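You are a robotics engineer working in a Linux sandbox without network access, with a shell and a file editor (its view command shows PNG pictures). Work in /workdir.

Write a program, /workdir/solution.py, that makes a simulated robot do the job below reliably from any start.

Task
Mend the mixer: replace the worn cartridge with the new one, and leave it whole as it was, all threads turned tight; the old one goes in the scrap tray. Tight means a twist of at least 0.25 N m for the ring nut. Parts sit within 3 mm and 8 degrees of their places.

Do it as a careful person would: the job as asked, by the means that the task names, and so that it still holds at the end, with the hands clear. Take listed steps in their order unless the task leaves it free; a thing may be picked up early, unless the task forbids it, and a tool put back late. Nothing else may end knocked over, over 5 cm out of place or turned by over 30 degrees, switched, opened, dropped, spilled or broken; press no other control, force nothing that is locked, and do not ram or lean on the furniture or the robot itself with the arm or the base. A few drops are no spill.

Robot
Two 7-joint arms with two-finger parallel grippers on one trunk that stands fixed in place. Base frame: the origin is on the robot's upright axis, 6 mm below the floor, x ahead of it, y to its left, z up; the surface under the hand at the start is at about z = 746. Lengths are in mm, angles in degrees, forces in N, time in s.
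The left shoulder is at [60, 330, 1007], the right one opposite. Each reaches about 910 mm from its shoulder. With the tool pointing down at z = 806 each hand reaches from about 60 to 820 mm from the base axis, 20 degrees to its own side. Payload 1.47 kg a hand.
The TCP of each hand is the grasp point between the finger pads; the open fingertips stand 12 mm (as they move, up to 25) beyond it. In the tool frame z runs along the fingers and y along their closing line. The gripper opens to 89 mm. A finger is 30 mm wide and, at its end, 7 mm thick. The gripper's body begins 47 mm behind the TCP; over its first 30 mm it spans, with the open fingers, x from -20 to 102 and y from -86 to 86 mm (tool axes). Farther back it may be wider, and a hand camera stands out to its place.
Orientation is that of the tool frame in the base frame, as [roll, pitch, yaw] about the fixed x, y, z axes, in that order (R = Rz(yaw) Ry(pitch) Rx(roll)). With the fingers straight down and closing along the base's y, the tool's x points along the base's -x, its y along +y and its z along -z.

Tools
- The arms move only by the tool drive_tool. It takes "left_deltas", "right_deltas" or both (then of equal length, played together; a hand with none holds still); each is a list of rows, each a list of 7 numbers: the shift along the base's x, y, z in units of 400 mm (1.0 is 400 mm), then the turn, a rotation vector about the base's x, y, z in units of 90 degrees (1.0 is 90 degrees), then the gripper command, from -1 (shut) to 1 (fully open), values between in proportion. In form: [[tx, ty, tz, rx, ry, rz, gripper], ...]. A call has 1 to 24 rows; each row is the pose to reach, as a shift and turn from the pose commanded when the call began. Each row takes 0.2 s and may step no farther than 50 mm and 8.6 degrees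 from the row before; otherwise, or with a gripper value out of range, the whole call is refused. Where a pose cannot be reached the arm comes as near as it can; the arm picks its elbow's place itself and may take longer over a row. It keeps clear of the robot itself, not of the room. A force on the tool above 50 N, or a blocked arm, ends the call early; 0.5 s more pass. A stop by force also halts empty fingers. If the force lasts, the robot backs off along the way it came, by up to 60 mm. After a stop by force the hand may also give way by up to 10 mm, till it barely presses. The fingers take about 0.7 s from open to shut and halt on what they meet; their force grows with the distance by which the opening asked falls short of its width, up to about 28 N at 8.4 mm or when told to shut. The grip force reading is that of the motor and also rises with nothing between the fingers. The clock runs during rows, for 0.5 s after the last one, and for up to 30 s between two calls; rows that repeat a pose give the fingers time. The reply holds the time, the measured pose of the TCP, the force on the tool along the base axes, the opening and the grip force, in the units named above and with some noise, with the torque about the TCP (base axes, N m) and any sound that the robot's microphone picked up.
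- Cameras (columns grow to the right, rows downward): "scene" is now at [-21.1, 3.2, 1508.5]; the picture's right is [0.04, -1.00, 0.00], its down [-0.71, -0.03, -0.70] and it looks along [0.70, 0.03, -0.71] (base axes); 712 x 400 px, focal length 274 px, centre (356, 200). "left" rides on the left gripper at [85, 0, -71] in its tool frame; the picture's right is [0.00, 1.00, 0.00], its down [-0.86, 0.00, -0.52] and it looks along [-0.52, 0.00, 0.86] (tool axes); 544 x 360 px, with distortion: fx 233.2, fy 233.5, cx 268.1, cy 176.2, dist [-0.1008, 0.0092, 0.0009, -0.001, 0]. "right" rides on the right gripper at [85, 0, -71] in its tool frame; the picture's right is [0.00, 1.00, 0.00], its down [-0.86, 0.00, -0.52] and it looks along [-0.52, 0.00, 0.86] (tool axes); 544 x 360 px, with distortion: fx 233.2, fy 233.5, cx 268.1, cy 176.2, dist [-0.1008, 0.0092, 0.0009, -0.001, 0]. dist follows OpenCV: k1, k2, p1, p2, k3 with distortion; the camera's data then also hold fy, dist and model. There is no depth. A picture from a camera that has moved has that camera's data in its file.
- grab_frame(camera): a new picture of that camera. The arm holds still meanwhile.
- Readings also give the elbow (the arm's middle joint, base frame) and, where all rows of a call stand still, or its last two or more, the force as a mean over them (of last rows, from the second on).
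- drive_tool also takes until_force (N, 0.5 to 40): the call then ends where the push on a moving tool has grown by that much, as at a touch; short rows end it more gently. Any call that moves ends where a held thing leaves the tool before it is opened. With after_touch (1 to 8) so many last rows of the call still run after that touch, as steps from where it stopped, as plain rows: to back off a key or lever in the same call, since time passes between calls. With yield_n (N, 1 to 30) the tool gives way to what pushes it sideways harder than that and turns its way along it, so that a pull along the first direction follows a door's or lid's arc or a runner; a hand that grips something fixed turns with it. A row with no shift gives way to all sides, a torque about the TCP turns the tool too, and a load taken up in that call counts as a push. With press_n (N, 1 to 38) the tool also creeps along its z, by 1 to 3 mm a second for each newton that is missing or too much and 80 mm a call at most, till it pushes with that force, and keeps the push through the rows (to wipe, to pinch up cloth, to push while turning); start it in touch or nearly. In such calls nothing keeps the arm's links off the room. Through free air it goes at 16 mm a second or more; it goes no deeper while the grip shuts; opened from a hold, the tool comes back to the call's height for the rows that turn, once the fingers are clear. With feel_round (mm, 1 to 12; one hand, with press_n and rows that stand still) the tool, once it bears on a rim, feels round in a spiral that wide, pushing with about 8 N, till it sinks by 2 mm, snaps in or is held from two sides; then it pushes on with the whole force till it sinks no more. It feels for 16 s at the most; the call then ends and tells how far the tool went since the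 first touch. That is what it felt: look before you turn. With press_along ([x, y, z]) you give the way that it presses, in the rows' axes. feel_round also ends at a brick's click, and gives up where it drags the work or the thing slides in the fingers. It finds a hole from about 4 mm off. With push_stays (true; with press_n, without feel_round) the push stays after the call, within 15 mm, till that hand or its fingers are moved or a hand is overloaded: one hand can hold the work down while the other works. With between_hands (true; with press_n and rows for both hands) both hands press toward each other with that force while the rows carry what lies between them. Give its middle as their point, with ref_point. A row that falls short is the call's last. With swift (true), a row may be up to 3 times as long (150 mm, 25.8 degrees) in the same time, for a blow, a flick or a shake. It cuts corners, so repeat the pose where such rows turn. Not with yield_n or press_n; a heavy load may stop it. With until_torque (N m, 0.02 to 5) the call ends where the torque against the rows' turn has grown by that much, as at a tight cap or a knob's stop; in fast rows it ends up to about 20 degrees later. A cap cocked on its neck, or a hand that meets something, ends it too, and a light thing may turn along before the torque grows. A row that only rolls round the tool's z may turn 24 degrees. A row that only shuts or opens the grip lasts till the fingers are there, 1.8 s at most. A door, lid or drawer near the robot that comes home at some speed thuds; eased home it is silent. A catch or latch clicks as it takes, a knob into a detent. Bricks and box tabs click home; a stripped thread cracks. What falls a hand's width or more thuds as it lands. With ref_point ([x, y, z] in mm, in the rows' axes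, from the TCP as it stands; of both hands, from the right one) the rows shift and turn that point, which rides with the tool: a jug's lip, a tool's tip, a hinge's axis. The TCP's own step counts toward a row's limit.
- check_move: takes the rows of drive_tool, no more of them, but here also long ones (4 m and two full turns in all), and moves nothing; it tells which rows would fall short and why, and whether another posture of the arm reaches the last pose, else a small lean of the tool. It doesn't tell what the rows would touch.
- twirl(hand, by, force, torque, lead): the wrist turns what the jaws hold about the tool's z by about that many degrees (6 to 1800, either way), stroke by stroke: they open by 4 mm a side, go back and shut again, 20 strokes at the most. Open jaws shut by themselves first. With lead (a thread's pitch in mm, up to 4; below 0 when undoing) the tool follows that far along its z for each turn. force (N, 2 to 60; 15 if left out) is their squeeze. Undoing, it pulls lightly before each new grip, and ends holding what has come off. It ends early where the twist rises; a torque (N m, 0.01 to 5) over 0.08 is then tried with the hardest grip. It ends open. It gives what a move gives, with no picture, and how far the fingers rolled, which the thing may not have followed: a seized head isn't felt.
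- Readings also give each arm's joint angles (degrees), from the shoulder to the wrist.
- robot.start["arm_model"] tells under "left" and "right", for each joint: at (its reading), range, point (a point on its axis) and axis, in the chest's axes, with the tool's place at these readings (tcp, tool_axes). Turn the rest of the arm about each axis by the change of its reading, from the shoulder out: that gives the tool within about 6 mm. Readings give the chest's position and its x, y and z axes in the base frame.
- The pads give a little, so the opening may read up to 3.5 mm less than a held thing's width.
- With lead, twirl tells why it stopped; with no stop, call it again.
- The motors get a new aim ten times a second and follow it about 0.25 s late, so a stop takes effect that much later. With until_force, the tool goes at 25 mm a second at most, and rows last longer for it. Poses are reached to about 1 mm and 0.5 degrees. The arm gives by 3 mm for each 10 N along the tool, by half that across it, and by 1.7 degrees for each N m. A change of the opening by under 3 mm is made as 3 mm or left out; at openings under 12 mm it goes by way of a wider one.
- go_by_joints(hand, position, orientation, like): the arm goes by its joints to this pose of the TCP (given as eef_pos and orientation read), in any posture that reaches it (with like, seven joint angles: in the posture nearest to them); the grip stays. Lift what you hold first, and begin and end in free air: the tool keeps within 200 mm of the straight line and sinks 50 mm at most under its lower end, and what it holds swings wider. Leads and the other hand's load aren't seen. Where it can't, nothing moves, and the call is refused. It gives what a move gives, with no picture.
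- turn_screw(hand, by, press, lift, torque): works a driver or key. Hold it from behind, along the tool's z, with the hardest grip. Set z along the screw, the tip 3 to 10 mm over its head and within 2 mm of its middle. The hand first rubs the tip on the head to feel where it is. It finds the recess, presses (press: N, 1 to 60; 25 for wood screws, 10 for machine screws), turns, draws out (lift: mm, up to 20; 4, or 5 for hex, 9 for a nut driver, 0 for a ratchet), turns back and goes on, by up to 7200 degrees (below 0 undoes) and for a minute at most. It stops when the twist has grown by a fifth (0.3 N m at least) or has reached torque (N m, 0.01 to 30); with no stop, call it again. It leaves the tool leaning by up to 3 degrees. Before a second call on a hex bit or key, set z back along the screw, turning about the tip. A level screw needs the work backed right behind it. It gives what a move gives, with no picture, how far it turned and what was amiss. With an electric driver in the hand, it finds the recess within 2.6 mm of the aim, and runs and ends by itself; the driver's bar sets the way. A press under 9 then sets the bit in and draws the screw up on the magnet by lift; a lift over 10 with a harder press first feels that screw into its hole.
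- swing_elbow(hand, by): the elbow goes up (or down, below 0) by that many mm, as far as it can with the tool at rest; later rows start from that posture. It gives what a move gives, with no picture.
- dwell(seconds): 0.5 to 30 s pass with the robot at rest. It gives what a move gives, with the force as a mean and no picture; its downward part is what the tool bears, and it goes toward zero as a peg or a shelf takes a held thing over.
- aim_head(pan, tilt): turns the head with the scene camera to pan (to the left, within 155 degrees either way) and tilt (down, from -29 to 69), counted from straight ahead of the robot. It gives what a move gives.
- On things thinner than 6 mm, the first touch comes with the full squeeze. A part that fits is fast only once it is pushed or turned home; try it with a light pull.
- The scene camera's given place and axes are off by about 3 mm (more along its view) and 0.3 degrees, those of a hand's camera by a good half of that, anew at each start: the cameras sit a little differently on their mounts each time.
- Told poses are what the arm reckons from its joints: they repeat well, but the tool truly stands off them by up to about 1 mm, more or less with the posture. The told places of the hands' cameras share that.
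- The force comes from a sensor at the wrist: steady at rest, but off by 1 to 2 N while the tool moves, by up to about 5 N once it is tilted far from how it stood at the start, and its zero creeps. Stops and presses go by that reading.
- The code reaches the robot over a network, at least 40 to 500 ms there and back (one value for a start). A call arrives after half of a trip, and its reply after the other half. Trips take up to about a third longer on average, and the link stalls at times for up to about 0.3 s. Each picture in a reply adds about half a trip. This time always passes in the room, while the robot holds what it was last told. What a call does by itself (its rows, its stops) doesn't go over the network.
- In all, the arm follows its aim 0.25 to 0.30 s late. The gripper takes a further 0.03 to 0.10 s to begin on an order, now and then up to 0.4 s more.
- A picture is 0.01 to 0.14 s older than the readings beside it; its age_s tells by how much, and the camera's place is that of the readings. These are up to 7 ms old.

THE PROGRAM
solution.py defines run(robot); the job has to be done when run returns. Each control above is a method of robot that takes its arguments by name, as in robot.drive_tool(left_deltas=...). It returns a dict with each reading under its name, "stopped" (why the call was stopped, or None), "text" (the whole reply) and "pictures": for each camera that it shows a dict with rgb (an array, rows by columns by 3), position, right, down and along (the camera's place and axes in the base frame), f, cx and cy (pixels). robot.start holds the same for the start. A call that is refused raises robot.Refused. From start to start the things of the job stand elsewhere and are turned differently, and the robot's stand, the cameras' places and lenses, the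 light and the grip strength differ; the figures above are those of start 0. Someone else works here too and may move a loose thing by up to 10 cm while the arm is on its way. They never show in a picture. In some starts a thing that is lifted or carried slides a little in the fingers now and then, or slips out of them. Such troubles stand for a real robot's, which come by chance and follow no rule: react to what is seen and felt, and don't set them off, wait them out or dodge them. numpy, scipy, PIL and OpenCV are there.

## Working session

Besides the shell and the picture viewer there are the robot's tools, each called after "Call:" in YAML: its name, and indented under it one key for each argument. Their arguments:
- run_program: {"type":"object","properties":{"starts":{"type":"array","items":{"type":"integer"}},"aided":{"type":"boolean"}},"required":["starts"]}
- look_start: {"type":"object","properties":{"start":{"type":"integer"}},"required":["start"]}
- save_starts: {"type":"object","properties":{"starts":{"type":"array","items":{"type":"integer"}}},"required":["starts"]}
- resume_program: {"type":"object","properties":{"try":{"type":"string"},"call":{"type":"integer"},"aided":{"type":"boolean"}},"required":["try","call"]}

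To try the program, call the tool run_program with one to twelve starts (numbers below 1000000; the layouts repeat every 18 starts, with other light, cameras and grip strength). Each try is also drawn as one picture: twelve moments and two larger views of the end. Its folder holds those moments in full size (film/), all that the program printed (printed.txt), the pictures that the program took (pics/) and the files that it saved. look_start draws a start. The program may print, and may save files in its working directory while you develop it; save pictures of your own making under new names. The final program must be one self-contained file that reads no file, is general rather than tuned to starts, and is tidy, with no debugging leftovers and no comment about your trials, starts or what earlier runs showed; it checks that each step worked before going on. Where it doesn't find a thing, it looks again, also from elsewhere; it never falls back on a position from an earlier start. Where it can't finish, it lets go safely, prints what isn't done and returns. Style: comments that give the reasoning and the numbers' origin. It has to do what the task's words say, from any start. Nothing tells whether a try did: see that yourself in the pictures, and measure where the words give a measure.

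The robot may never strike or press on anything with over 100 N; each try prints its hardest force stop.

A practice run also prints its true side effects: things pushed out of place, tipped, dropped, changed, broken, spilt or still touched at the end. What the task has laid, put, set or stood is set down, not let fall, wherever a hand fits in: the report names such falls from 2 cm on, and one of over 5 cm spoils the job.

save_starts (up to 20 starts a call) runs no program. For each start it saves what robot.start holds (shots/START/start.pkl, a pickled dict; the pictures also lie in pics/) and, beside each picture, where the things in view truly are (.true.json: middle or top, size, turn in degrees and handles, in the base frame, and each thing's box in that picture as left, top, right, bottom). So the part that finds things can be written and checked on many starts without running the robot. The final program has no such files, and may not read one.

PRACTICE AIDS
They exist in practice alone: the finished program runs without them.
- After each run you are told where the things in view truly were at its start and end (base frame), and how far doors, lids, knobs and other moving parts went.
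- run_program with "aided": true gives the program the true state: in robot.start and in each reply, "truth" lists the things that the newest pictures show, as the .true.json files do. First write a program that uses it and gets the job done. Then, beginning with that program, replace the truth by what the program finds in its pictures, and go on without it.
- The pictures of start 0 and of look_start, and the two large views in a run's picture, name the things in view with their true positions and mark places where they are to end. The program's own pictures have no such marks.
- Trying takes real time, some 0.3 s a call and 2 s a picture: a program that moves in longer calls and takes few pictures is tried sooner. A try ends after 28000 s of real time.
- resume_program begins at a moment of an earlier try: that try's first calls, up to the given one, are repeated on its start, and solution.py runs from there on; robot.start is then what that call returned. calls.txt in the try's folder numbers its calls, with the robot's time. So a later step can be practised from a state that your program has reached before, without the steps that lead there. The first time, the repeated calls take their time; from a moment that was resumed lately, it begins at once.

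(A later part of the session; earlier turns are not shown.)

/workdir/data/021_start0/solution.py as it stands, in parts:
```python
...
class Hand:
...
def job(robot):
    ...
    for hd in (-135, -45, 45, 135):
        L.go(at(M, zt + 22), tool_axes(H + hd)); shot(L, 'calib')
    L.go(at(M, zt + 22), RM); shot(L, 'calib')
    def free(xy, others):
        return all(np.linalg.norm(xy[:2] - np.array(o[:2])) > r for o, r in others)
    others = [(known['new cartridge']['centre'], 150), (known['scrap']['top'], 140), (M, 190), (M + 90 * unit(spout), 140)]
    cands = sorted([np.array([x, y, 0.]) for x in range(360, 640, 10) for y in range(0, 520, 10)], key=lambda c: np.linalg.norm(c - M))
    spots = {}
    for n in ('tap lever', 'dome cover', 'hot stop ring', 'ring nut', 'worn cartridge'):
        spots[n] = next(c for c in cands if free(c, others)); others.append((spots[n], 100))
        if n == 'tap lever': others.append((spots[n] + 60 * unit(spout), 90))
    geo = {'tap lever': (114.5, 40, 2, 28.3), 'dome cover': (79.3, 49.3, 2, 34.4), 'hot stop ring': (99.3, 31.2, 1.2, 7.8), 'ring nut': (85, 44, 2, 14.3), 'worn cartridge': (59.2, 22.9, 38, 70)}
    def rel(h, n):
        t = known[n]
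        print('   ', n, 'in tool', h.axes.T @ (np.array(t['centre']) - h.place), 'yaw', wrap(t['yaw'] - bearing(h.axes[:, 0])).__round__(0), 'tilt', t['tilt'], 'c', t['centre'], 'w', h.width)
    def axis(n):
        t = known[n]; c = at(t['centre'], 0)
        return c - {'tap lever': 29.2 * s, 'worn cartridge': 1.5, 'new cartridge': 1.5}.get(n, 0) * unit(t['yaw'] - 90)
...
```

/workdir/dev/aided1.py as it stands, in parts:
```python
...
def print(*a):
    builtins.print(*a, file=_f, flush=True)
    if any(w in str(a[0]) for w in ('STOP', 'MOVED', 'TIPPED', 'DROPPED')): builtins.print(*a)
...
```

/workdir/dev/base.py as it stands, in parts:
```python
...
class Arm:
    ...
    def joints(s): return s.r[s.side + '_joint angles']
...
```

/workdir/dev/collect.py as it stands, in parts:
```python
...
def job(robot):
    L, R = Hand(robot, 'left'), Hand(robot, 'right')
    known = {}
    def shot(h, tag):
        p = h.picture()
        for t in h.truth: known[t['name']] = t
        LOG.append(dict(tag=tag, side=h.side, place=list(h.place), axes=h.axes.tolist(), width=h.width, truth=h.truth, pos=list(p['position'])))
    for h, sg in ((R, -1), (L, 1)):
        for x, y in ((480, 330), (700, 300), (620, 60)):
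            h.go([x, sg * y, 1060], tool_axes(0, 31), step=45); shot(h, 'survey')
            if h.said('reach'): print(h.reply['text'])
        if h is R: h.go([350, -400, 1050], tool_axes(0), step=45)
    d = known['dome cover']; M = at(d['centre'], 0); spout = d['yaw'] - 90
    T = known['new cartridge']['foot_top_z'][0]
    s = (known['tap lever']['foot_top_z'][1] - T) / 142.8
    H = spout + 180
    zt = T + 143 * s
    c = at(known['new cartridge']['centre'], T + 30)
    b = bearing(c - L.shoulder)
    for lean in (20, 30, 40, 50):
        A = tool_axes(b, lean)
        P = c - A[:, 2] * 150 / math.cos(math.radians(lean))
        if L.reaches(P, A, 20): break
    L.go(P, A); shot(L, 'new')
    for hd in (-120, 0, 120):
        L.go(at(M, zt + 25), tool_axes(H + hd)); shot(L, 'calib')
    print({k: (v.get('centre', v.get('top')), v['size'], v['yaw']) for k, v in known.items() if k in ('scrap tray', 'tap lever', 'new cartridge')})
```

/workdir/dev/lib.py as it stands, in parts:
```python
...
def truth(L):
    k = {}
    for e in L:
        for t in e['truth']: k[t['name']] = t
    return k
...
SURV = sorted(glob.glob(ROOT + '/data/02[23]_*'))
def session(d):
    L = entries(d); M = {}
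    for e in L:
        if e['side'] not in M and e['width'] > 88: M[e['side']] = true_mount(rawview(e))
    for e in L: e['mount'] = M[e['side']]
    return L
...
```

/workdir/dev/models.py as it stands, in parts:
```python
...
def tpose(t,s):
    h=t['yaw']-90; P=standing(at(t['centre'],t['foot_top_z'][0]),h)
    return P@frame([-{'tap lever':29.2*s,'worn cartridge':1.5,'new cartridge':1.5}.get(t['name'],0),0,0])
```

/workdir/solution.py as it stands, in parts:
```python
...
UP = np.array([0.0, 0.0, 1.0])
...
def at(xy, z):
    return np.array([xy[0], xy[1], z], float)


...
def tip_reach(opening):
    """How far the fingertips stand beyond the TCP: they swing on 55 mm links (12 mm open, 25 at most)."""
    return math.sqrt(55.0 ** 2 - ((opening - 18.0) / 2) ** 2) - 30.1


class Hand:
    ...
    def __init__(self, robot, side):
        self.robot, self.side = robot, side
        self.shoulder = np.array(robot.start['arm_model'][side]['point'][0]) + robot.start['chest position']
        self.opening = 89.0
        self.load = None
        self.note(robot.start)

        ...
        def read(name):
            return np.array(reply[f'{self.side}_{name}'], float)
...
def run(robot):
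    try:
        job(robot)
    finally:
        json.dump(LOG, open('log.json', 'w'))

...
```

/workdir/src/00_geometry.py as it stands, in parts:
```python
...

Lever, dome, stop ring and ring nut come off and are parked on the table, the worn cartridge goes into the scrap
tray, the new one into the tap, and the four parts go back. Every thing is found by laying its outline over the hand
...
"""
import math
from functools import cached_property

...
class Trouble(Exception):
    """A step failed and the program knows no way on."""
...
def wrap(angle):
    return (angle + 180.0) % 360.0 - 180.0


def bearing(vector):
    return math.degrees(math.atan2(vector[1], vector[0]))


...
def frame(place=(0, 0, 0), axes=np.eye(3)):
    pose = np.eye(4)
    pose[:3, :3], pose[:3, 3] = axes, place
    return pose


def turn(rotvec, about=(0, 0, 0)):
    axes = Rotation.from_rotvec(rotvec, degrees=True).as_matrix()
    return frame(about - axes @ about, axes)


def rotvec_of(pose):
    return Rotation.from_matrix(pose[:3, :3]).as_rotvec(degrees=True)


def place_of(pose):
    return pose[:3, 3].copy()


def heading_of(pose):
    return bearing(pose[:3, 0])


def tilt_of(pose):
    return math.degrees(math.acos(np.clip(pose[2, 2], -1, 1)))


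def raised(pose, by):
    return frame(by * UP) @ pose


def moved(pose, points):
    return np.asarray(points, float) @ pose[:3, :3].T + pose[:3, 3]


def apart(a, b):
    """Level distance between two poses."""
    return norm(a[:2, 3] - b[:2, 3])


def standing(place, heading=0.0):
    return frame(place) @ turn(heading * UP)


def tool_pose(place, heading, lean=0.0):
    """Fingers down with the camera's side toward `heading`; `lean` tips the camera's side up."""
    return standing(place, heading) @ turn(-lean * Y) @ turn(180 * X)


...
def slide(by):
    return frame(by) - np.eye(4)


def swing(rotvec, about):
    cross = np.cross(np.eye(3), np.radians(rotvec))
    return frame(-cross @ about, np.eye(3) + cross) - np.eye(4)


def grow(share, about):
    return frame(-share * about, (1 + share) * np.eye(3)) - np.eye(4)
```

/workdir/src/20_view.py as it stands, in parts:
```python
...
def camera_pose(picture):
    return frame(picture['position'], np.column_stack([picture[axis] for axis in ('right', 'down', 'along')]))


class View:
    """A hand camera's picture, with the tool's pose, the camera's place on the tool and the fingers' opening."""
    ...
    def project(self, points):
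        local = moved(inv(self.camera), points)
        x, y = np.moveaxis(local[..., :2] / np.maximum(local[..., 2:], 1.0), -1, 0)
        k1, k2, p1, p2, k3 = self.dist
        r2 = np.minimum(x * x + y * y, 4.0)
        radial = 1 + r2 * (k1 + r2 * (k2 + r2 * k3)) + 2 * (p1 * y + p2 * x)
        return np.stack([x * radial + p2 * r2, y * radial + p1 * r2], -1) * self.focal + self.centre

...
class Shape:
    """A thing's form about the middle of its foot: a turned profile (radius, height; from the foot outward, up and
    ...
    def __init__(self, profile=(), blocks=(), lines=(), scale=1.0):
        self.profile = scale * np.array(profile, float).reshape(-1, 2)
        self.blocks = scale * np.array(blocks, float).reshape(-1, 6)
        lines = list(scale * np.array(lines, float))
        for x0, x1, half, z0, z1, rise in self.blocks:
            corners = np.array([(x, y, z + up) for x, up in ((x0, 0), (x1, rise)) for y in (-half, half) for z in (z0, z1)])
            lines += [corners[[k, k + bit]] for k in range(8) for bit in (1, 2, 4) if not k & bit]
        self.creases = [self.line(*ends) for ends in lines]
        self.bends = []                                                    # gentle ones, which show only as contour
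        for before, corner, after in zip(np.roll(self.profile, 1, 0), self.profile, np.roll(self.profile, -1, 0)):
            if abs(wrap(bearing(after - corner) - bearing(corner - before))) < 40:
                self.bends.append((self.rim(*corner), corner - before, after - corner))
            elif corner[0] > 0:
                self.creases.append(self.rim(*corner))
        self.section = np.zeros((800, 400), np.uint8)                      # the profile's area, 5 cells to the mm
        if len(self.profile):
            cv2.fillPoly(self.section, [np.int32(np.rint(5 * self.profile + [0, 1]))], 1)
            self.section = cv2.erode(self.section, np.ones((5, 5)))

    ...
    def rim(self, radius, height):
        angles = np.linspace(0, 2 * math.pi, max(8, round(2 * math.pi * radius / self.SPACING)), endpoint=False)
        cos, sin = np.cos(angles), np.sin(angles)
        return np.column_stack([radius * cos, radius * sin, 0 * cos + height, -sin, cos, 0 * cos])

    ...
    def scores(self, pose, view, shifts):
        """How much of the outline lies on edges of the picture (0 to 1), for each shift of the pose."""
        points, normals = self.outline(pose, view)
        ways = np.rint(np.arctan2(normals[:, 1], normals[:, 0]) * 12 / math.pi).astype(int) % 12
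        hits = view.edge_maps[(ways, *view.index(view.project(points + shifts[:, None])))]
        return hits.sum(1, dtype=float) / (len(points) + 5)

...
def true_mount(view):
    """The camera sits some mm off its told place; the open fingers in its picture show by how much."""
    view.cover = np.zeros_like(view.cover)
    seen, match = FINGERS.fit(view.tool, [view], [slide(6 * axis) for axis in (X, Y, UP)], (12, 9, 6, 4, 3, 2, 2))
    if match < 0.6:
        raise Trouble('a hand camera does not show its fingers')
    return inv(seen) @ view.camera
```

View /workdir/pics/m.png

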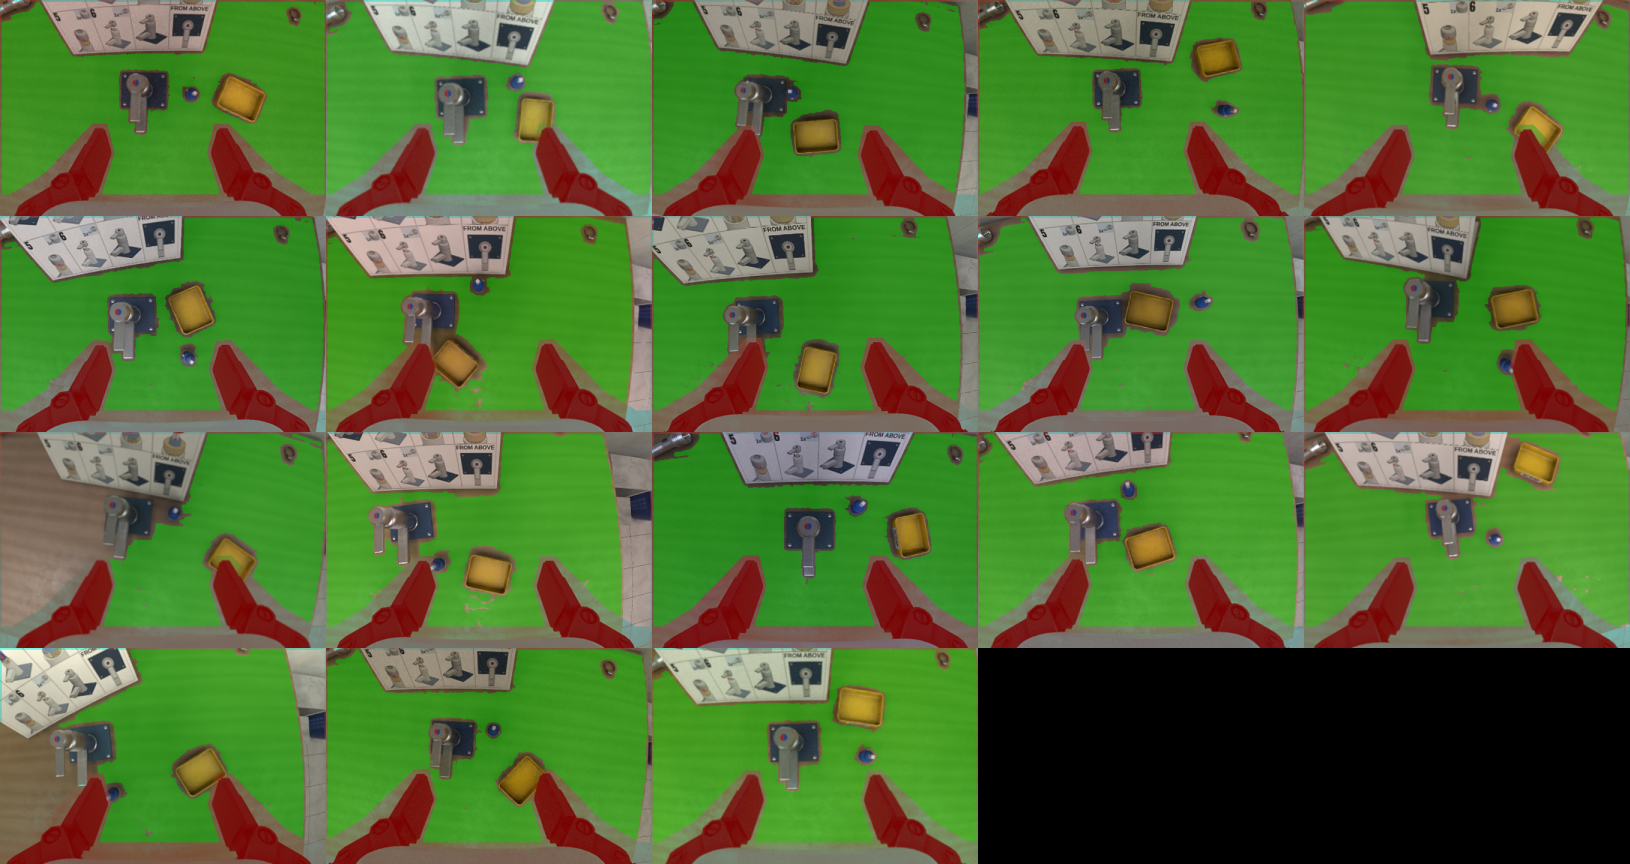

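```bash
cd /workdir && python3 - <<'EOF'
s=open('src/20_view.py').read()
s=s.replace('''        angles = np.linspace(0, 2 * math.pi, max(8, round(2 * math.pi * radius / self.SPACING)), endpoint=False)
''','''        angles = np.linspace(0, 2 * math.pi, 4 * math.ceil(math.pi / 2 * radius / self.SPACING), endpoint=False)
''')
s=s.replace('''        """How much of the outline lies on edges of the picture (0 to 1), for each shift of the pose."""''','''        """For each shift of the pose: the outline's points on edges of the picture, less those that miss."""''')
s=s.replace("return hits.sum(1, dtype=float) / (len(points) + 5)","return hits.sum(1, dtype=float) - 0.3 * len(points)")
s=s.replace('''        self.section = np.zeros((800''','''        self.points = np.vstack(self.creases + [rim for rim, _, _ in self.bends])[:, :3]
        self.section = np.zeros((800''')
s=s.replace('''    if match < 0.6:
        raise Trouble('a hand camera does not show its fingers')
    return inv(seen) @ view.camera
''','''    return inv(seen) @ view.camera if match > 0.7 else None
''')
open('src/20_view.py','w').write(s)
EOF
cat > src/30_things.py <<'EOF'
# ------------------------------------------------------------------------------------------------ things

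# Hues as the lowest and the highest (log red/green, log blue/green).
SLATE, BLUE = ((-1, 0.08), (-0.02, 1)), ((-2, 0.3), (-0.12, 2))
YELLOW, BRASS = ((-0.2, -4), (0.6, -0.55)), ((-0.1, -4), (0.7, -0.35))
RED, BROWN, CHROME = ((0.3, -0.25), (3, 0.9)), ((0.05, -0.8), (0.6, -0.05)), ((-0.2, -0.1), (0.1, 0.3))

# The tap's drawing, for a lever hub of 40 mm; all its parts scale together.
SIDES = (-1, 1)
TAP = dict(
    profile=[(0, 3.7), (26, 3.7), (25.6, 40), (24.7, 85), (24.7, 102), (23.8, 107), (21, 111), (20, 114.5), (20, 131),
             (17.4, 138.3), (6.6, 138.3), (6.6, 138.4), (0, 138.4)],
    blocks=[(-53.1, 53.1, 67.3, 0, 3.7, 0), (24, 114, 12.3, 43, 50.2, 11), (19, 76.7, 9.2, 130.5, 133.5, 7.6)])
LEVER = dict(
    profile=[(0, 0), (19.6, 0), (20, 16.7), (17.4, 23.8), (6.6, 23.8), (6.6, 23.9), (0, 23.9)],
    blocks=[(19, 76.7, 9.2, 16, 19, 7.6)])
DOME = dict(profile=[(22, 0), (24.7, 0), (24.7, 23), (24.2, 27), (21.5, 31), (16, 34.2), (12.2, 34.4), (12.2, 30), (21, 20)])
RING = dict(profile=[(12.5, 0), (15.7, 0), (15.7, 7.8), (12.5, 7.8)])
NUT = dict(profile=[(19, 0), (22, 0), (22, 14.5), (12, 14.5), (12, 12), (19, 12)])
CARTRIDGE = dict(
    profile=[(0, 0), (16.2, 0), (16.2, 7), (16.3, 7), (16.3, 35.6), (11.2, 35.6), (11.2, 52.2), (0, 52.2)],
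    blocks=[(-4.1, 4.1, 4.1, 52.2, 69.7, 0), (16, 19, 2.8, 23, 34.3, 0)])
# The tray's rim, outside and inside, without its rounded corners.
TRAY = dict(lines=[((side * x, -38, 27), (side * x, 38, 27)) for side in SIDES for x in (62.5, 59)]
            + [((-52, side * y, 27), (52, side * y, 27)) for side in SIDES for y in (48, 44.5)])


class Thing:
    """Something known by its outline and by the hue of a circle (radius, height) on it."""

    def __init__(self, name, form, hues, circle, headings, scale=1.0):
        self.name, self.hues, self.headings = name, hues, headings
        self.shape = Shape(**form, scale=scale)
        self.circle = self.shape.rim(*np.multiply(circle, scale))[:, :3]
        self.pose = None

    def coloured(self, view):
        return cv2.inRange(view.hues, *np.float32(self.hues)) > 0

    def rests(self):
        """The ways it can rest on the table, about the origin."""
        return [turn(heading * UP) for heading in self.headings]

    def fit(self, pose, views, more=(), reaches=(4, 3, 2, 2, 1.5)):
        """Slides and turns it on the table (and in `more` ways). Gives the pose and how well it matches, 0 to 1."""
        freedoms = [slide(5 * X), slide(5 * Y), *more]
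        if len(self.headings) > 1 or 45 < tilt_of(pose) < 135:
            freedoms.append(swing(8 * UP, place_of(pose)))
        pose, match = self.shape.fit(pose, views, freedoms, reaches)
        view = views[-1]
        share = self.coloured(view)[view.index(view.project(moved(pose, self.circle)))].mean()
        return pose, match * min(1.0, 0.4 + 2 * share)

    def search(self, view, places, rests=None):
        """The best match in a picture among these places, and how good it is."""
        radius, height = self.circle[0, 0], self.circle[0, 2]
        span = int(2.5 * radius * view.focal[0] / max(view.eye[2] - places[0, 2] - height, 80))
        dense = cv2.blur(np.float32(self.coloured(view) & ~view.bare & (view.cover == 0)), (span, span))
        dense[view.cover > 0] = 0
        places = places[dense[view.index(view.project(places + height * UP))] > 0.25]
        # The outline changes with the angle of view, so it is drawn anew for each tile of places.
        tiles = np.unique(places[:, :2] // (30 + 2 * radius), axis=0, return_inverse=True)[1].ravel()
        guesses = []
        for tile in set(tiles):
            group = places[tiles == tile]
            middle = group.mean(0)
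            for rest in rests or self.rests():
                scores = self.shape.scores(frame(middle) @ rest, view, group - middle)
                guesses.append((scores.max(), frame(group[scores.argmax()]) @ rest))
        guesses.sort(key=lambda guess: -guess[0])
        return max((self.fit(pose, [view]) for _, pose in guesses[:8]), key=lambda found: found[1], default=(None, 0.0))


class Part(Thing):
    """A part of the tap. `seat`: its foot's height in the tap; `width`: across its gripped wall, which begins `band`
    over its foot; `laid`: how far over its seat it may stop when it has slid on freely."""

    def __init__(self, name, form, hues, circle, scale, seat, width, band, laid, headings=(0,), sides=range(0, 360, 10)):
        super().__init__(name, form, hues, circle, headings, scale)
        self.seat, self.width, self.band, self.laid = np.multiply([seat, width, band, laid], scale)
        self.radius, self.tall = self.shape.profile[:, 0].max(), self.shape.points[:, 2].max()
        self.sides = sides
        self.home = self.grip = None


class Cartridge(Part):
    def __init__(self, name, hues, scale, **more):
        super().__init__(name, CARTRIDGE, hues, (12, 30), scale, 59.2, 22.9, 38.3, 33, range(0, 90, 15), **more)

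    def fit(self, pose, views, more=(), reaches=(4, 3, 2, 2, 1.5)):
        """The square stem matches at each quarter turn; the lug tells which is right."""
        pose, _ = super().fit(pose, views, more, reaches)
        pose = max((pose @ turn(quarter * UP) for quarter in (0, 90, 180, 270)),
                   key=lambda turned: sum(self.shape.scores(turned, view, np.zeros((1, 3)))[0] for view in views))
        return super().fit(pose, views, more, (2, 1.5))


class Table:
    """A map of the table within the arms' reach: where it is bare, and how high things stand on it."""

    CELL, CORNER, CELLS = 3.0, np.array([280.0, -660.0]), (270, 440)

    def __init__(self):
        self.level = 746.0                    # the task's figure, good to about 10 mm till the tap is measured
        self.known = np.zeros(self.CELLS, np.uint8)
        self.things = []

    def places(self, where):
        cells = np.argwhere(where)
        return np.column_stack([self.CORNER + self.CELL * cells, np.full(len(cells), self.level)])

    def index(self, points):
        cells = np.clip(np.rint((points[..., :2] - self.CORNER) / self.CELL).astype(int), 0, np.subtract(self.CELLS, 1))
        return cells[..., 0], cells[..., 1]

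    def distance_from(self, where):
        return self.CELL * cv2.distanceTransform(np.uint8(where == 0), cv2.DIST_L2, 5)

    def chart(self, views):
        """A cell is bare if any view shows it so; the others may have had something in the way."""
        places = self.places(np.ones(self.CELLS))
        bare = np.any([view.bare[view.index(view.project(places))] for view in views], axis=0)
        self.known = cv2.morphologyEx(np.uint8(bare.reshape(self.CELLS)), cv2.MORPH_CLOSE, np.ones((5, 5)))

    def top(self, near=None, within=None):
        """The places where something may stand: bare ones, and those that a thing like the tap can hide."""
        places = self.places(self.distance_from(self.known) < 100)
        return places if near is None else places[norm(places[:, :2] - near[:2, 3], axis=1) < within]

    def enter(self, thing):
        """What a found thing and its shadow cover is no longer unknown."""
        self.things.append(thing)
        hull = cv2.convexHull(np.int32(np.column_stack(self.index(moved(thing.pose, thing.shape.points))[::-1])))
        self.known |= self.distance_from(cv2.fillConvexPoly(np.zeros_like(self.known), hull, 1)) < 12

    def relief(self, without=()):
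        """Heights over the table, 6 mm too wide and too high. What is unknown is taken to rise away from the robot
        as the instruction card does: at 70 degrees, to 270 mm."""
        heights = np.zeros(self.CELLS, np.float32)
        for row in range(1, self.CELLS[0]):
            heights[row] = np.where(self.known[row], 0, np.minimum(heights[row - 1] + 2.75 * self.CELL, 270))
        for thing in self.things:
            if thing.pose is not None and thing not in without:
                points = moved(thing.pose, thing.shape.points)
                np.maximum.at(heights, self.index(points), points[:, 2] - self.level + 6)
        return cv2.dilate(heights, cv2.getStructuringElement(cv2.MORPH_ELLIPSE, (5, 5)))

    def clearance(self, points, relief):
        return (points[:, 2] - self.level - relief[self.index(points)]).min()


EOF
cat > dev/t7.py <<'EOF'
from models import *
import time
ims=[]
for d in SURV:
    L=session(d); k=truth(L); T=k['new cartridge']['foot_top_z'][0]; s=(k['tap lever']['foot_top_z'][1]-T)/142.8
    V=[view(e) for e in L[:6]]; tb=Table(); tb.chart(V)
    out=d[-3:]
    for th,P in ((Thing('tap',TAP,SLATE,(48,4),range(0,360,6)),standing(at(k['dome cover']['centre'],T),k['dome cover']['yaw']-90)),
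        (Thing('tray',TRAY,YELLOW,(35,15),range(0,180,6)),standing(at(k['scrap']['top'],T),k['scrap']['yaw'])),
        (Cartridge('new',BLUE,s),tpose(k['new cartridge'],s))):
        t0=time.time(); out+=' | '+th.name
        for v in (V[2],V[4],V[5]) if th.name=='tap' else V:
            Q,q=th.search(v,tb.top())
            out+=' %.2f%s'%(q,'' if Q is None else ('x' if apart(Q,P)>10 else 'y' if abs(wrap((heading_of(Q)-heading_of(P))*(2 if th.name=='tray' else 1)))>12 else ' '))
        out+=' %.0fs'%(time.time()-t0)
        tb.level=T
    print(out,flush=True)
EOF
timeout 550 python3 dev/t7.py
```

```text
108 | tap 0.76  0.79  0.78  15s | tray 0.91  0.78  0.85  0.63  0.72  0.74  6s | new 0.71y 0.77  0.73y 0.62y 0.69  0.65  2s
109 | tap 0.52  0.54  0.50  17s | tray 0.68  0.00 0.86  0.75  0.65  0.71  5s | new 0.66y 0.76  0.69  0.58y 0.61y 0.64  1s
110 | tap 0.48x 0.53  0.48x 19s | tray 0.78  0.71  0.78  0.70  0.00 0.72  5s | new 0.65  0.69  0.69y 0.67  0.77  0.62y 1s
111 | tap 0.77  0.82  0.75  17s | tray 0.65  0.74  0.67  0.80  0.60  0.71  7s | new 0.60y 0.68  0.67y 0.67  0.74y 0.71y 2s
112 | tap 0.60x 0.61  0.61  18s | tray 0.66  0.70  0.82  0.72  0.67  0.73  6s | new 0.70y 0.66  0.78  0.68  0.50y 0.72  2s
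113 | tap 0.79  0.81  0.73  62s | tray 0.73  0.70  0.90  0.73  0.75  0.90  7s | new 0.77y 0.44x 0.66  0.71  0.00 0.77  2s
114 | tap 0.50  0.59  0.53  21s | tray 0.73  0.79  0.40x 0.89  0.66  0.66  5s | new 0.65y 0.75  0.70  0.68y 0.74y 0.67  2s
115 | tap 0.65  0.82  0.71  21s | tray 0.57  0.24x 0.59x 0.70  0.53x 0.76  5s | new 0.40x 0.35x 0.49y 0.71y 0.64  0.67x 2s
116 | tap 0.54x 0.66  0.59  17s | tray 0.65x 0.58  0.79  0.63  0.66  0.77  6s | new 0.72y 0.62y 0.68y 0.70y 0.69  0.71  2s
117 | tap 0.53  0.55  0.63  19s | tray 0.69  0.63  0.75  0.77  0.70  0.72  7s | new 0.74  0.00 0.69  0.69y 0.74y 0.73y 1s
118 | tap 0.63  0.57  0.55  20s | tray 0.75  0.64x 0.65  0.61  0.73  0.48x 5s | new 0.70  0.74  0.74  0.60y 0.60y 0.67y 1s
119 | tap 0.62  0.71  0.70  20s | tray 0.56  0.59x 0.56  0.70  0.00 0.69  5s | new 0.79  0.56y 0.64  0.80  0.78  0.73y 1s
120 | tap 0.51  0.54  0.56  17s | tray 0.72  0.68  0.63  0.68  0.73  0.71  6s | new 0.70  0.59  0.59  0.45y 0.76  0.69y 2s
121 | tap 0.57  0.56  0.58  60s | tray 0.71  0.60  0.62  0.64  0.54  0.72  6s | new 0.60y 0.68y 0.64y 0.52y 0.67  0.63y 2s
122 | tap 0.56x 0.48x 0.45  25s | tray 0.35x 0.91  0.81  0.65  0.50  0.69  5s | new 0.75y 0.72y 0.75y 0.67  0.69  0.64  2s
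```

```bash
cd /workdir && cat > src/40_hand.py <<'EOF'
# ------------------------------------------------------------------------------------------------ arms

@cache
def gripper_points(opening):
    """Points all over the tool, in its axes: fingertip, finger, knuckle, body, camera and wrist, on both sides."""
    half, tip = opening / 2, tip_reach(opening)
    boxes = [((-15, half, tip - 14), (15, half + 8, tip), 7), ((-15, half, tip - 42), (15, half + 12, tip - 14), 8),
             ((-18, half, tip - 62), (18, half + 24, tip - 42), 10), ((-24, 0, -77), (24, 54 + 0.75 * half, -45), 13),
             ((20, 0, -100), (106, 28, -44), 13), ((-50, 0, -300), (50, 55, -77), 26)]
    points = np.vstack([list(itertools.product(*(np.linspace(a, b, math.ceil((b - a) / step) + 1) for a, b in zip(low, high))))
                        for low, high, step in boxes])
    return np.vstack([points, points * [1, -1, 1]])


class Hand:
    """One arm: its last readings, its reach, its camera and its moves."""

    # From the arm model: shoulder to wrist at full stretch, then sideways and along the tool to the TCP.
    STRETCH, WRIST_SIDE, WRIST_BACK = 649.0, 76.0, 247.0

    def __init__(self, robot, side):
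        self.robot, self.side, self.sign = robot, side, 1 if side == 'left' else -1
        self.shoulder = np.add(robot.start['arm_model'][side]['point'][0], robot.start['chest position'])
        self.rest = tool_pose((330, 400 * self.sign, 1050), 0)
        self.opening, self.load, self.mount, self.told = 89.0, None, None, ''
        self.note(robot.start)
        self.idle_force = self.force
        self.told_mount = inv(self.pose) @ camera_pose(robot.start['pictures'][side])

    def note(self, reply):
        def read(name):
            return np.array(reply[f'{self.side}_{name}'], float)
        self.pose = frame(read('eef_pos'), Rotation.from_euler('xyz', read('orientation'), degrees=True).as_matrix())
        self.force, self.width, self.joints = read('wrist_force'), float(read('grip_width')), read('joint angles')
        self.stopped = reply['stopped']
        self.told += reply['text']
        if self.load and (self.width < 5 or 'left the tool' in reply['text']):
            self.load.pose = self.pose @ inv(self.load.grip)
            self.load = None
            raise Lost

    def look(self):
        picture = self.robot.grab_frame(camera=self.side)['pictures'][self.side]
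        tool = camera_pose(picture) @ inv(self.told_mount)
        if self.mount is None and self.width > 88:
            self.mount = true_mount(View(picture, tool, self.told_mount, self.width))
        return View(picture, tool, self.told_mount if self.mount is None else self.mount, self.width)

    def points(self):
        """The tool and what it carries, in the tool's axes."""
        points = gripper_points(round(self.width if self.load else max(self.width, self.opening)))
        return np.vstack([points, moved(inv(self.load.grip), self.load.shape.points)]) if self.load else points

    def spare_reach(self, pose):
        """How many mm the arm has left before it is stretched."""
        along = pose[:3, 2]
        flange = place_of(pose) - self.WRIST_BACK * along - self.shoulder
        axial = flange @ along
        return self.STRETCH - math.hypot(axial, norm(flange - axial * along) - self.WRIST_SIDE)

    def within_reach(self, pose):
        """Leans the tool away from the shoulder as far as needed: a stretched elbow may snap through and stick."""
        across = np.cross(place_of(pose) - self.shoulder, UP)
        for _ in range(50):
            if self.spare_reach(pose) < 12:
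                pose = turn(across / norm(across), place_of(pose)) @ pose
        return pose

    def roll_at(self, pose):
        """The last joint's angle with the elbow up: zero with the camera's side away from the shoulder."""
        return wrap(heading_of(pose) - bearing(place_of(pose) - self.shoulder))

    def line(self, start, end, step):
        """Rows from start to end, rolling the way that keeps the last joint inside its range."""
        roll = wrap(heading_of(end) - heading_of(start))
        if abs(roll) > 20:
            sweep = wrap(bearing(place_of(end) - self.shoulder) - bearing(place_of(start) - self.shoulder))
            roll -= 360 * round((self.sign * self.joints[6] + roll - sweep - self.roll_at(end)) / 360)
        tilt, shift = rotvec_of(turn(-roll * UP) @ end @ inv(start)), place_of(end) - place_of(start)
        count = max(1, math.ceil(norm(shift) / step), math.ceil(math.hypot(roll, norm(tilt)) / 7.5))
        return [frame(place_of(start) + share * shift, (turn(share * roll * UP) @ turn(share * tilt) @ start)[:3, :3])
                for share in np.arange(1, count + 1) / count]

    def drive(self, poses, **options):
        """False if the rows were stopped."""
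        start = self.pose
        for first in range(0, len(poses), 24):
            chunk = poses[first:first + 24]
            rows = [np.r_[(place_of(pose) - place_of(start)) / 400, rotvec_of(pose @ inv(start)) / 90,
                          self.opening / 44.5 - 1].tolist() for pose in chunk]
            self.note(self.robot.drive_tool(**{f'{self.side}_deltas': rows}, **options))
            if self.stopped:
                return False
            start = chunk[-1]
        return True

    def go(self, pose, step=20.0):
        return self.drive(self.line(self.pose, pose, step))

    def settle(self, pose, within=0.35):
        """Creeps to a pose in free air. The joints stick by about 0.5 mm, so errors are taken up in part only."""
        for _ in range(5):
            off, askew = place_of(pose) - place_of(self.pose), rotvec_of(pose @ inv(self.pose))
            error = max(norm(off * [1, 1, 0.5]), 0.7 * norm(askew))
            if error < within:
                return
            if error > 2:
                self.go(pose, step=10)
            else:
                self.drive([frame(0.75 * off) @ turn(0.75 * askew, place_of(self.pose)) @ self.pose])

    def open_to(self, opening):
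        self.opening = float(np.clip(opening, 0, 89))
        self.drive([self.pose])

    def sink(self, depth, beyond=0.0):
        """Goes down by `depth`, and slowly by `beyond` more, till something is felt. True if it was."""
        slow = raised(self.pose, -max(depth - 4, 0) if beyond else -depth)
        poses = self.line(self.pose, slow, 4) + self.line(slow, raised(self.pose, -depth - beyond), 1.5)
        return not self.drive(poses, until_force=3)

    def strain(self, way, limit, done):
        """Pulls (way 1) or pushes (-1) along the vertical till done(mm gone, load) or the load passes `limit`.
        The loaded arm sags sideways and would jam the part, so each step also takes out the side force and drift."""
        start, asked = self.pose, np.eye(4)
        for _ in range(45):
            force, gone = self.force - self.idle_force, place_of(self.pose) - place_of(start)
            finished = done(way * gone[2], -way * force[2])
            if finished or -way * force[2] > limit or self.stopped and asked[2, 3]:
                break
            step = frame(at(0.15 * force - 0.4 * gone, 3 * way), turn(0.4 * rotvec_of(start @ inv(self.pose)))[:3, :3])
            asked = frame(place_of(asked) + place_of(step), (step @ asked)[:3, :3])
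            self.go(frame(place_of(self.pose) + place_of(step), (step @ self.pose)[:3, :3]), step=1.6)
        if not self.stopped:                                               # take the strain off the arm again
            self.go(frame(place_of(self.pose) - place_of(asked) + gone[2] * UP, (inv(asked) @ self.pose)[:3, :3]), step=6)
        return finished

    def twirl(self, **arguments):
        self.told = ''
        self.note(self.robot.twirl(hand=self.side, **arguments))


EOF
cat > src/50_job.py <<'EOF'
# ------------------------------------------------------------------------------------------------ the job

Move = collections.namedtuple('Move', 'cost hand grip target')

SEEN = 0.5            # share of an outline on edges from which a thing counts as seen; bare wood gives about 0.1
PITCH = 1.5           # the ring nut's thread


class Bench:
    """Both arms and what they know of the table: looking, finding and getting about."""

    def __init__(self, robot):
        self.robot, self.table = robot, Table()
        self.hands = [Hand(robot, 'right'), Hand(robot, 'left')]
        self.tap = self.tray = self.fitter = None

    def travel(self, hand, goal):
        """Up, across and down to a pose in free air. The other arm gets out of the way first."""
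        for other in self.hands:
            if other is not hand and goal is not hand.rest and apart(other.pose, other.rest) > 30:
                self.travel(other, other.rest)
        relief, points = np.maximum(self.table.relief([hand.load]), 75), hand.points()
        poses = hand.line(hand.pose, goal, 15)
        if apart(hand.pose, goal) > 12 or norm(rotvec_of(goal @ inv(hand.pose))) > 12:
            level = max(pose[2, 3] + 5 - self.table.clearance(moved(pose, points), relief) for pose in [hand.pose] + poses)
            stops = [hand.pose, *(hand.within_reach(raised(end, max(level - end[2, 3], 0))) for end in (hand.pose, goal)), goal]
            poses = [pose for start, end in zip(stops, stops[1:]) for pose in hand.line(start, end, 22 if hand.load else 40) + [end]]
        if not hand.drive(poses + [goal]):
            raise Trouble(f'the {hand.side} arm was stopped on its way: {hand.stopped}')
        if hand.joints[3] < 24 or norm(place_of(hand.pose) - place_of(goal)) > 8:
            hand.note(self.robot.go_by_joints(hand=hand.side, position=place_of(goal).tolist(),
                                              orientation=Rotation.from_matrix(goal[:3, :3]).as_euler('xyz', degrees=True).tolist()))

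    def look_down(self, hand, over, height):
        """A picture straight down (the camera is tilted by 31 degrees on the tool) from as near that place as may be."""
        way = at(over, 0) - at(hand.shoulder, 0)
        place = at(hand.shoulder, self.table.level + height) + way * np.clip(norm(way) - 36, 380, 760) / norm(way)
        if not hand.load:
            hand.opening = 89.0
        self.travel(hand, hand.within_reach(tool_pose(place, bearing(way), 31)))
        return hand.look()

    def survey(self):
        """Charts the table and finds the tap, the tray and the new cartridge; gives the tap's scale."""
        views = []
        for stations in (((520, 330), (740, 300), (660, 60)), ((450, 120), (620, 480), (800, 150))):
            views += [self.look_down(hand, (x, hand.sign * y), 315) for hand in self.hands for x, y in stations]
            self.table.chart(views)
            scale = self.measure_tap(views)
            if scale:
                self.table.chart(views)
                self.table.enter(self.tap)
                return scale, views
        raise Trouble('the tap is not to be seen')

    def measure_tap(self, views):
        """Only the real tap, and none of its drawings on the card, matches in all views at once."""
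        def fit(pose, views):
            return whole.fit(pose, views, [slide(10 * UP), grow(0.06, place_of(pose))], (7, 6, 5, 4, 3, 2, 2, 1.5))

        whole = Thing('tap', WHOLE_TAP, SLATE, (48, 4), range(0, 360, 6), scale=1.0)
        for view in reversed(views):
            pose, _ = whole.search(view, self.table.top())
            if pose is None:
                continue
            pose, match = fit(fit(pose, [view])[0], views + [view])
            if match > 0.6:
                break
        else:
            return None
        self.fitter = hand = min(self.hands, key=lambda hand: apart(pose, frame(hand.shoulder)))
        away = bearing(place_of(pose) - hand.shoulder)
        close = []
        for side in (-120, 120, 0):
            place = moved(standing(moved(pose, 168 * UP), away), -20 * X)
            self.travel(hand, hand.within_reach(tool_pose(place, away + side)))
            close.append(hand.look())
        pose, match = fit(pose, close)
        if match < SEEN:
            return None
        scale = pose[2, 2]
        self.table.level = pose[2, 3]
        self.tap = Thing('tap', TAP, SLATE, (48, 4), (), scale)
        self.tap.pose = standing(place_of(pose), heading_of(pose))
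        return scale

    def spot(self, thing, views, within=None):
        """Searches each view, and takes the find that all views bear out best. False if there is none."""
        places = self.table.top(thing.pose, within)
        finds = [(None, 0.0)]
        for view in views:
            for pose in thing.guesses(view, places):
                finds.append(thing.fit(pose, [other for other in views if other is not view] + [view], thing.play(pose)))
        pose, match = max(finds, key=lambda find: find[1])
        if match > SEEN:
            thing.pose = pose
        return match > SEEN

    def find(self, thing):
        """Looks for a thing that isn't where it was: from two sides of that place, then from farther round it."""
        middle = place_of(self.tap.pose if thing.pose is None else thing.pose)
        for dx, dy, within in ((-30, 0, 170), (-130, 0, 300), (0, 220, 600), (0, -220, 600), (-180, -400, 1200), (-180, 400, 1200)):
            over = np.clip(middle + (dx, dy, 0), (400, -480, 0), (800, 480, 2000))
            hand = min(self.hands, key=lambda hand: norm(hand.shoulder - over) - 250 * (apart(hand.pose, hand.rest) > 30))
            if self.spot(thing, [self.look_down(hand, over + side * 65 * Y, 190) for side in SIDES], within):
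                return
        raise Trouble(f'the {thing.name} is not to be found')

    def check(self, thing, view, more=()):
        """Corrects a thing's pose from one picture. False if it is not within 30 mm of where it was thought to be."""
        rests = thing.rests() if tilt_of(thing.pose) < 3 else [frame(axes=thing.pose[:3, :3])]
        places = self.table.top(thing.pose, 30)
        places[:, 2] = thing.pose[2, 3]
        kept, found = thing.fit(thing.pose, [view]), thing.search(view, places, rests)
        pose, match = found if found[1] > kept[1] + 0.04 else kept
        if match > SEEN:
            thing.pose = thing.fit(pose, [view], more)[0] if more else pose
        return match > SEEN


class Job(Bench):
    """Moves the parts between tap, table and tray."""

    def __init__(self, robot):
        super().__init__(robot)
        self.todo = ['finding the things, and so the whole repair']

    def mend(self):
        scale, views = self.survey()
        lever, dome, ring, nut, worn, new = parts = make_parts(scale)
        for part in parts:
            part.home = raised(self.tap.pose, part.seat)
        for part in (lever, dome, ring, nut, worn):
            part.pose = part.home
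            self.table.enter(part)
        self.tray = Thing('scrap tray', TRAY, YELLOW, (35, 15), range(0, 180, 6))
        for thing in (self.tray, new):
            if not self.spot(thing, views):
                self.find(thing)
            self.table.enter(thing)

        steps = [(part, 'table') for part in (lever, dome, ring, nut)] + [(worn, 'tray')]
        steps += [(part, 'tap') for part in (new, nut, ring, dome, lever)]
        self.todo = [f'{part.name} to the {goal}' for part, goal in steps]
        for part, goal in steps:
            self.bring(part, goal)
            del self.todo[0]

    def bring(self, part, goal):
        for _ in range(14):
            try:
                if self.advance(part, goal):
                    return
            except Lost:
                self.find(part)
                if goal == 'table' and not self.on_tap(part):
                    return
        raise Trouble(f'the {part.name} does not get to the {goal}')

    def advance(self, part, goal):
        """Takes the part to its goal if one grip serves at both ends, and else to a better place on the table.
        True once it is there and has been seen to be."""
        move = self.plan(part, self.targets(part, goal), goal == 'tap')
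        direct = move is not None
        move = move or self.detour(part)
        hand = move.hand
        if not (hand.load or (self.take_off if self.on_tap(part) else self.pick_up)(part, hand, move.grip)):
            return False
        if direct and goal == 'tap':
            if self.put_on(part, hand):
                return True
            if hand.load:
                self.set_down(part, hand, self.detour(part).target)
            return False
        return self.set_down(part, hand, move.target, direct and goal == 'tray') and direct

    # ---- planning

    def on_tap(self, part):
        return apart(part.pose, self.tap.pose) < 20 and part.pose[2, 3] > self.table.level + 40

    def tap_things(self):
        return [self.tap] + [thing for thing in self.table.things if self.on_tap(thing)]

    def hover(self, part):
        """The part's pose just over all that is on the tap."""
        top = max(moved(thing.pose, thing.shape.points)[:, 2].max() for thing in self.tap_things() if thing is not part)
        return raised(part.home, top + 9 - part.home[2, 3])

    def targets(self, part, goal):
        """Poses for the part at its goal, each with a cost."""
        if goal == 'tap':
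            return [(0, part.home)]
        if goal == 'table':
            return self.free_places(part, [standing((0, 0, 0), heading_of(part.home))], [self.fitter])
        rest = min(part.faces(), key=lambda face: abs(tilt_of(face) - tilt_of(part.pose)))
        return [(0, raised(self.tray.pose, 3.5) @ turn(heading * UP) @ rest) for heading in range(0, 360, 15)]

    def free_places(self, part, rests, hands):
        """For each way of resting, the place nearest the tap with room for the fingers, in easy reach of the hands."""
        room = self.table.distance_from(self.table.relief([part]))
        places = self.table.places(room > 35)[::3]
        cost = 0.05 * norm(places - place_of(self.tap.pose), axis=1)
        for hand in hands:
            cost += np.maximum(np.abs(norm((places - hand.shoulder)[:, :2], axis=1) - 490) - 130, 0)
        targets = []
        for rest in rests:
            gaps = room[self.table.index(places[:, None] + moved(rest, part.shape.points[::8]))].min(1)
            costs = cost + np.maximum(60 - gaps, 0) + 0.1 * abs(wrap(heading_of(rest) - heading_of(rests[0])))
            targets.append((costs.min(), frame(places[costs.argmin()]) @ rest))
        return targets

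    def detour(self, part):
        """A move to where both hands reach: upright and turned as in the tap if that can be had, else on its side."""
        for face in part.faces():
            rests = [turn((heading_of(part.home) + more) * UP) @ face for more in range(0, 360, 30)]
            move = self.plan(part, self.free_places(part, rests, self.hands))
            if move:
                return move
        raise Trouble(f'no hand can get at the {part.name}')

    def plan(self, part, targets, to_tap=False):
        """The hand, grip and target that are easiest at both ends; None if there are none."""
        def cost(hand, tool, rise, reliefs):
            lean, roll = math.degrees(math.atan2(tool[2, 0], -tool[2, 2])), abs(hand.roll_at(tool))
            spare = min(hand.spare_reach(tool), hand.spare_reach(raised(tool, rise)))
            if abs(tool[2, 1]) > 0.35 or not -33 < lean < 66 or roll > 165 or spare < 6:
                return math.inf
            near, wide = (self.table.clearance(moved(tool, points), relief) for relief in reliefs)
            return abs(lean) + 0.08 * roll + max(30 - spare, 0) + 20 * (wide < -2) if near > -2 else math.inf

        def reliefs(at_tap):
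            relief = self.table.relief([part] + (self.tap_things() if at_tap else []))
            return relief, cv2.dilate(relief, np.ones((7, 7)))

        points = gripper_points(round(part.width + 18))
        holder = next((hand for hand in self.hands if hand.load is part), None)
        from_tap = self.on_tap(part) and not holder
        lift = self.hover(part)[2, 3] - part.home[2, 3]
        if holder:
            starts = [(0, holder, part.grip)]
        else:
            around = reliefs(from_tap)
            starts = [(more + cost(hand, part.pose @ grip, lift if from_tap else 60, around) + 15 * (hand is not self.fitter), hand, grip)
                      for hand in ([self.fitter] if from_tap or to_tap else self.hands) for more, grip in part.grips(from_tap, to_tap)]
        best, around = Move(math.inf, None, None, None), reliefs(to_tap)
        for first, hand, grip in sorted(starts, key=lambda start: start[0]):
            for more, target in targets:
                if first + more < best.cost:
                    total = first + more + cost(hand, target @ grip, lift if to_tap else 60, around)
                    best = min(best, Move(total, hand, grip, target), key=lambda move: move.cost)
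        return best if best.hand else None

    # ---- at the table

    def grasp(self, part, hand):
        """Shuts the fingers; their opening tells whether they have the part by the right wall."""
        hand.idle_force = hand.force
        hand.open_to(0)
        if abs(hand.width - part.width) > 2.5:
            hand.open_to(part.width + 18)
            return False
        held = inv(hand.pose) @ part.pose                                  # the pads push it to the middle
        part.grip, hand.load = inv(frame(-held[1, 3] * Y) @ held), part
        return True

    def pick_up(self, part, hand, grip):
        """It is looked at from above and again between the fingers, since someone may move it at any time."""
        planned = part.pose
        hand.opening = part.width + 18
        tips = moved(planned @ grip, gripper_points(round(hand.opening)))[:, 2].min()
        rise = moved(planned, part.shape.points)[:, 2].max() + 25 - tips
        self.travel(hand, raised(planned @ grip, rise))
        seen = self.check(part, hand.look())
        if seen and apart(part.pose, planned) < 6 and norm(rotvec_of(part.pose @ inv(planned))) < 10:
            hand.settle(raised(part.pose @ grip, rise), 1.0)
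            seen = not hand.sink(rise - 3) and self.check(part, hand.look(), [slide(UP)])
            if seen and apart(part.pose, planned) < 10:
                hand.settle(part.pose @ grip)
                seen = self.grasp(part, hand)
        if not seen:
            self.find(part)
        return hand.load is part

    def regard(self, part, view):
        """Finds how the part sits in the fingers now: it may have slid, tipped or spun between the pads."""
        pose, (ahead, across, along) = view.tool @ inv(part.grip), view.tool[:3, :3].T
        middle = moved(pose, (part.band + 5) * UP)
        keyed = len(part.headings) > 1
        shifts = np.array([a * ahead + b * along for a in np.arange(-6, 6.1, 1) for b in np.arange(-12, 12.1, 1)])
        guesses = []
        for tip, spin in itertools.product((-10, -5, 0, 5, 10), range(-18, 19, 3) if keyed else [0]):
            turned = turn(tip * across, middle) @ pose @ turn(spin * UP)
            scores = part.shape.scores(turned, view, shifts)
            guesses.append((scores.max(), frame(shifts[scores.argmax()]) @ turned))
        guesses.sort(key=lambda guess: -guess[0])
        few = [slide(ahead), slide(0.3 * across)] + [swing(4 * pose[:3, 2], middle)] * keyed
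        kept, match = part.shape.fit(pose, [view], few, (2, 1.5, 1.5))
        slid, better = max((part.shape.fit(guess, [view], few + [slide(2 * along), swing(4 * across, middle)])
                            for _, guess in guesses[:4]), key=lambda found: found[1])
        part.grip = inv(slid if better > match + 0.08 else kept) @ view.tool

    def set_down(self, part, hand, target, in_tray=False):
        """Lowers the part till it bears, lets go and looks that it stands there."""
        rise = 42 if in_tray else 18
        self.travel(hand, raised(target @ part.grip, rise))
        view = hand.look()
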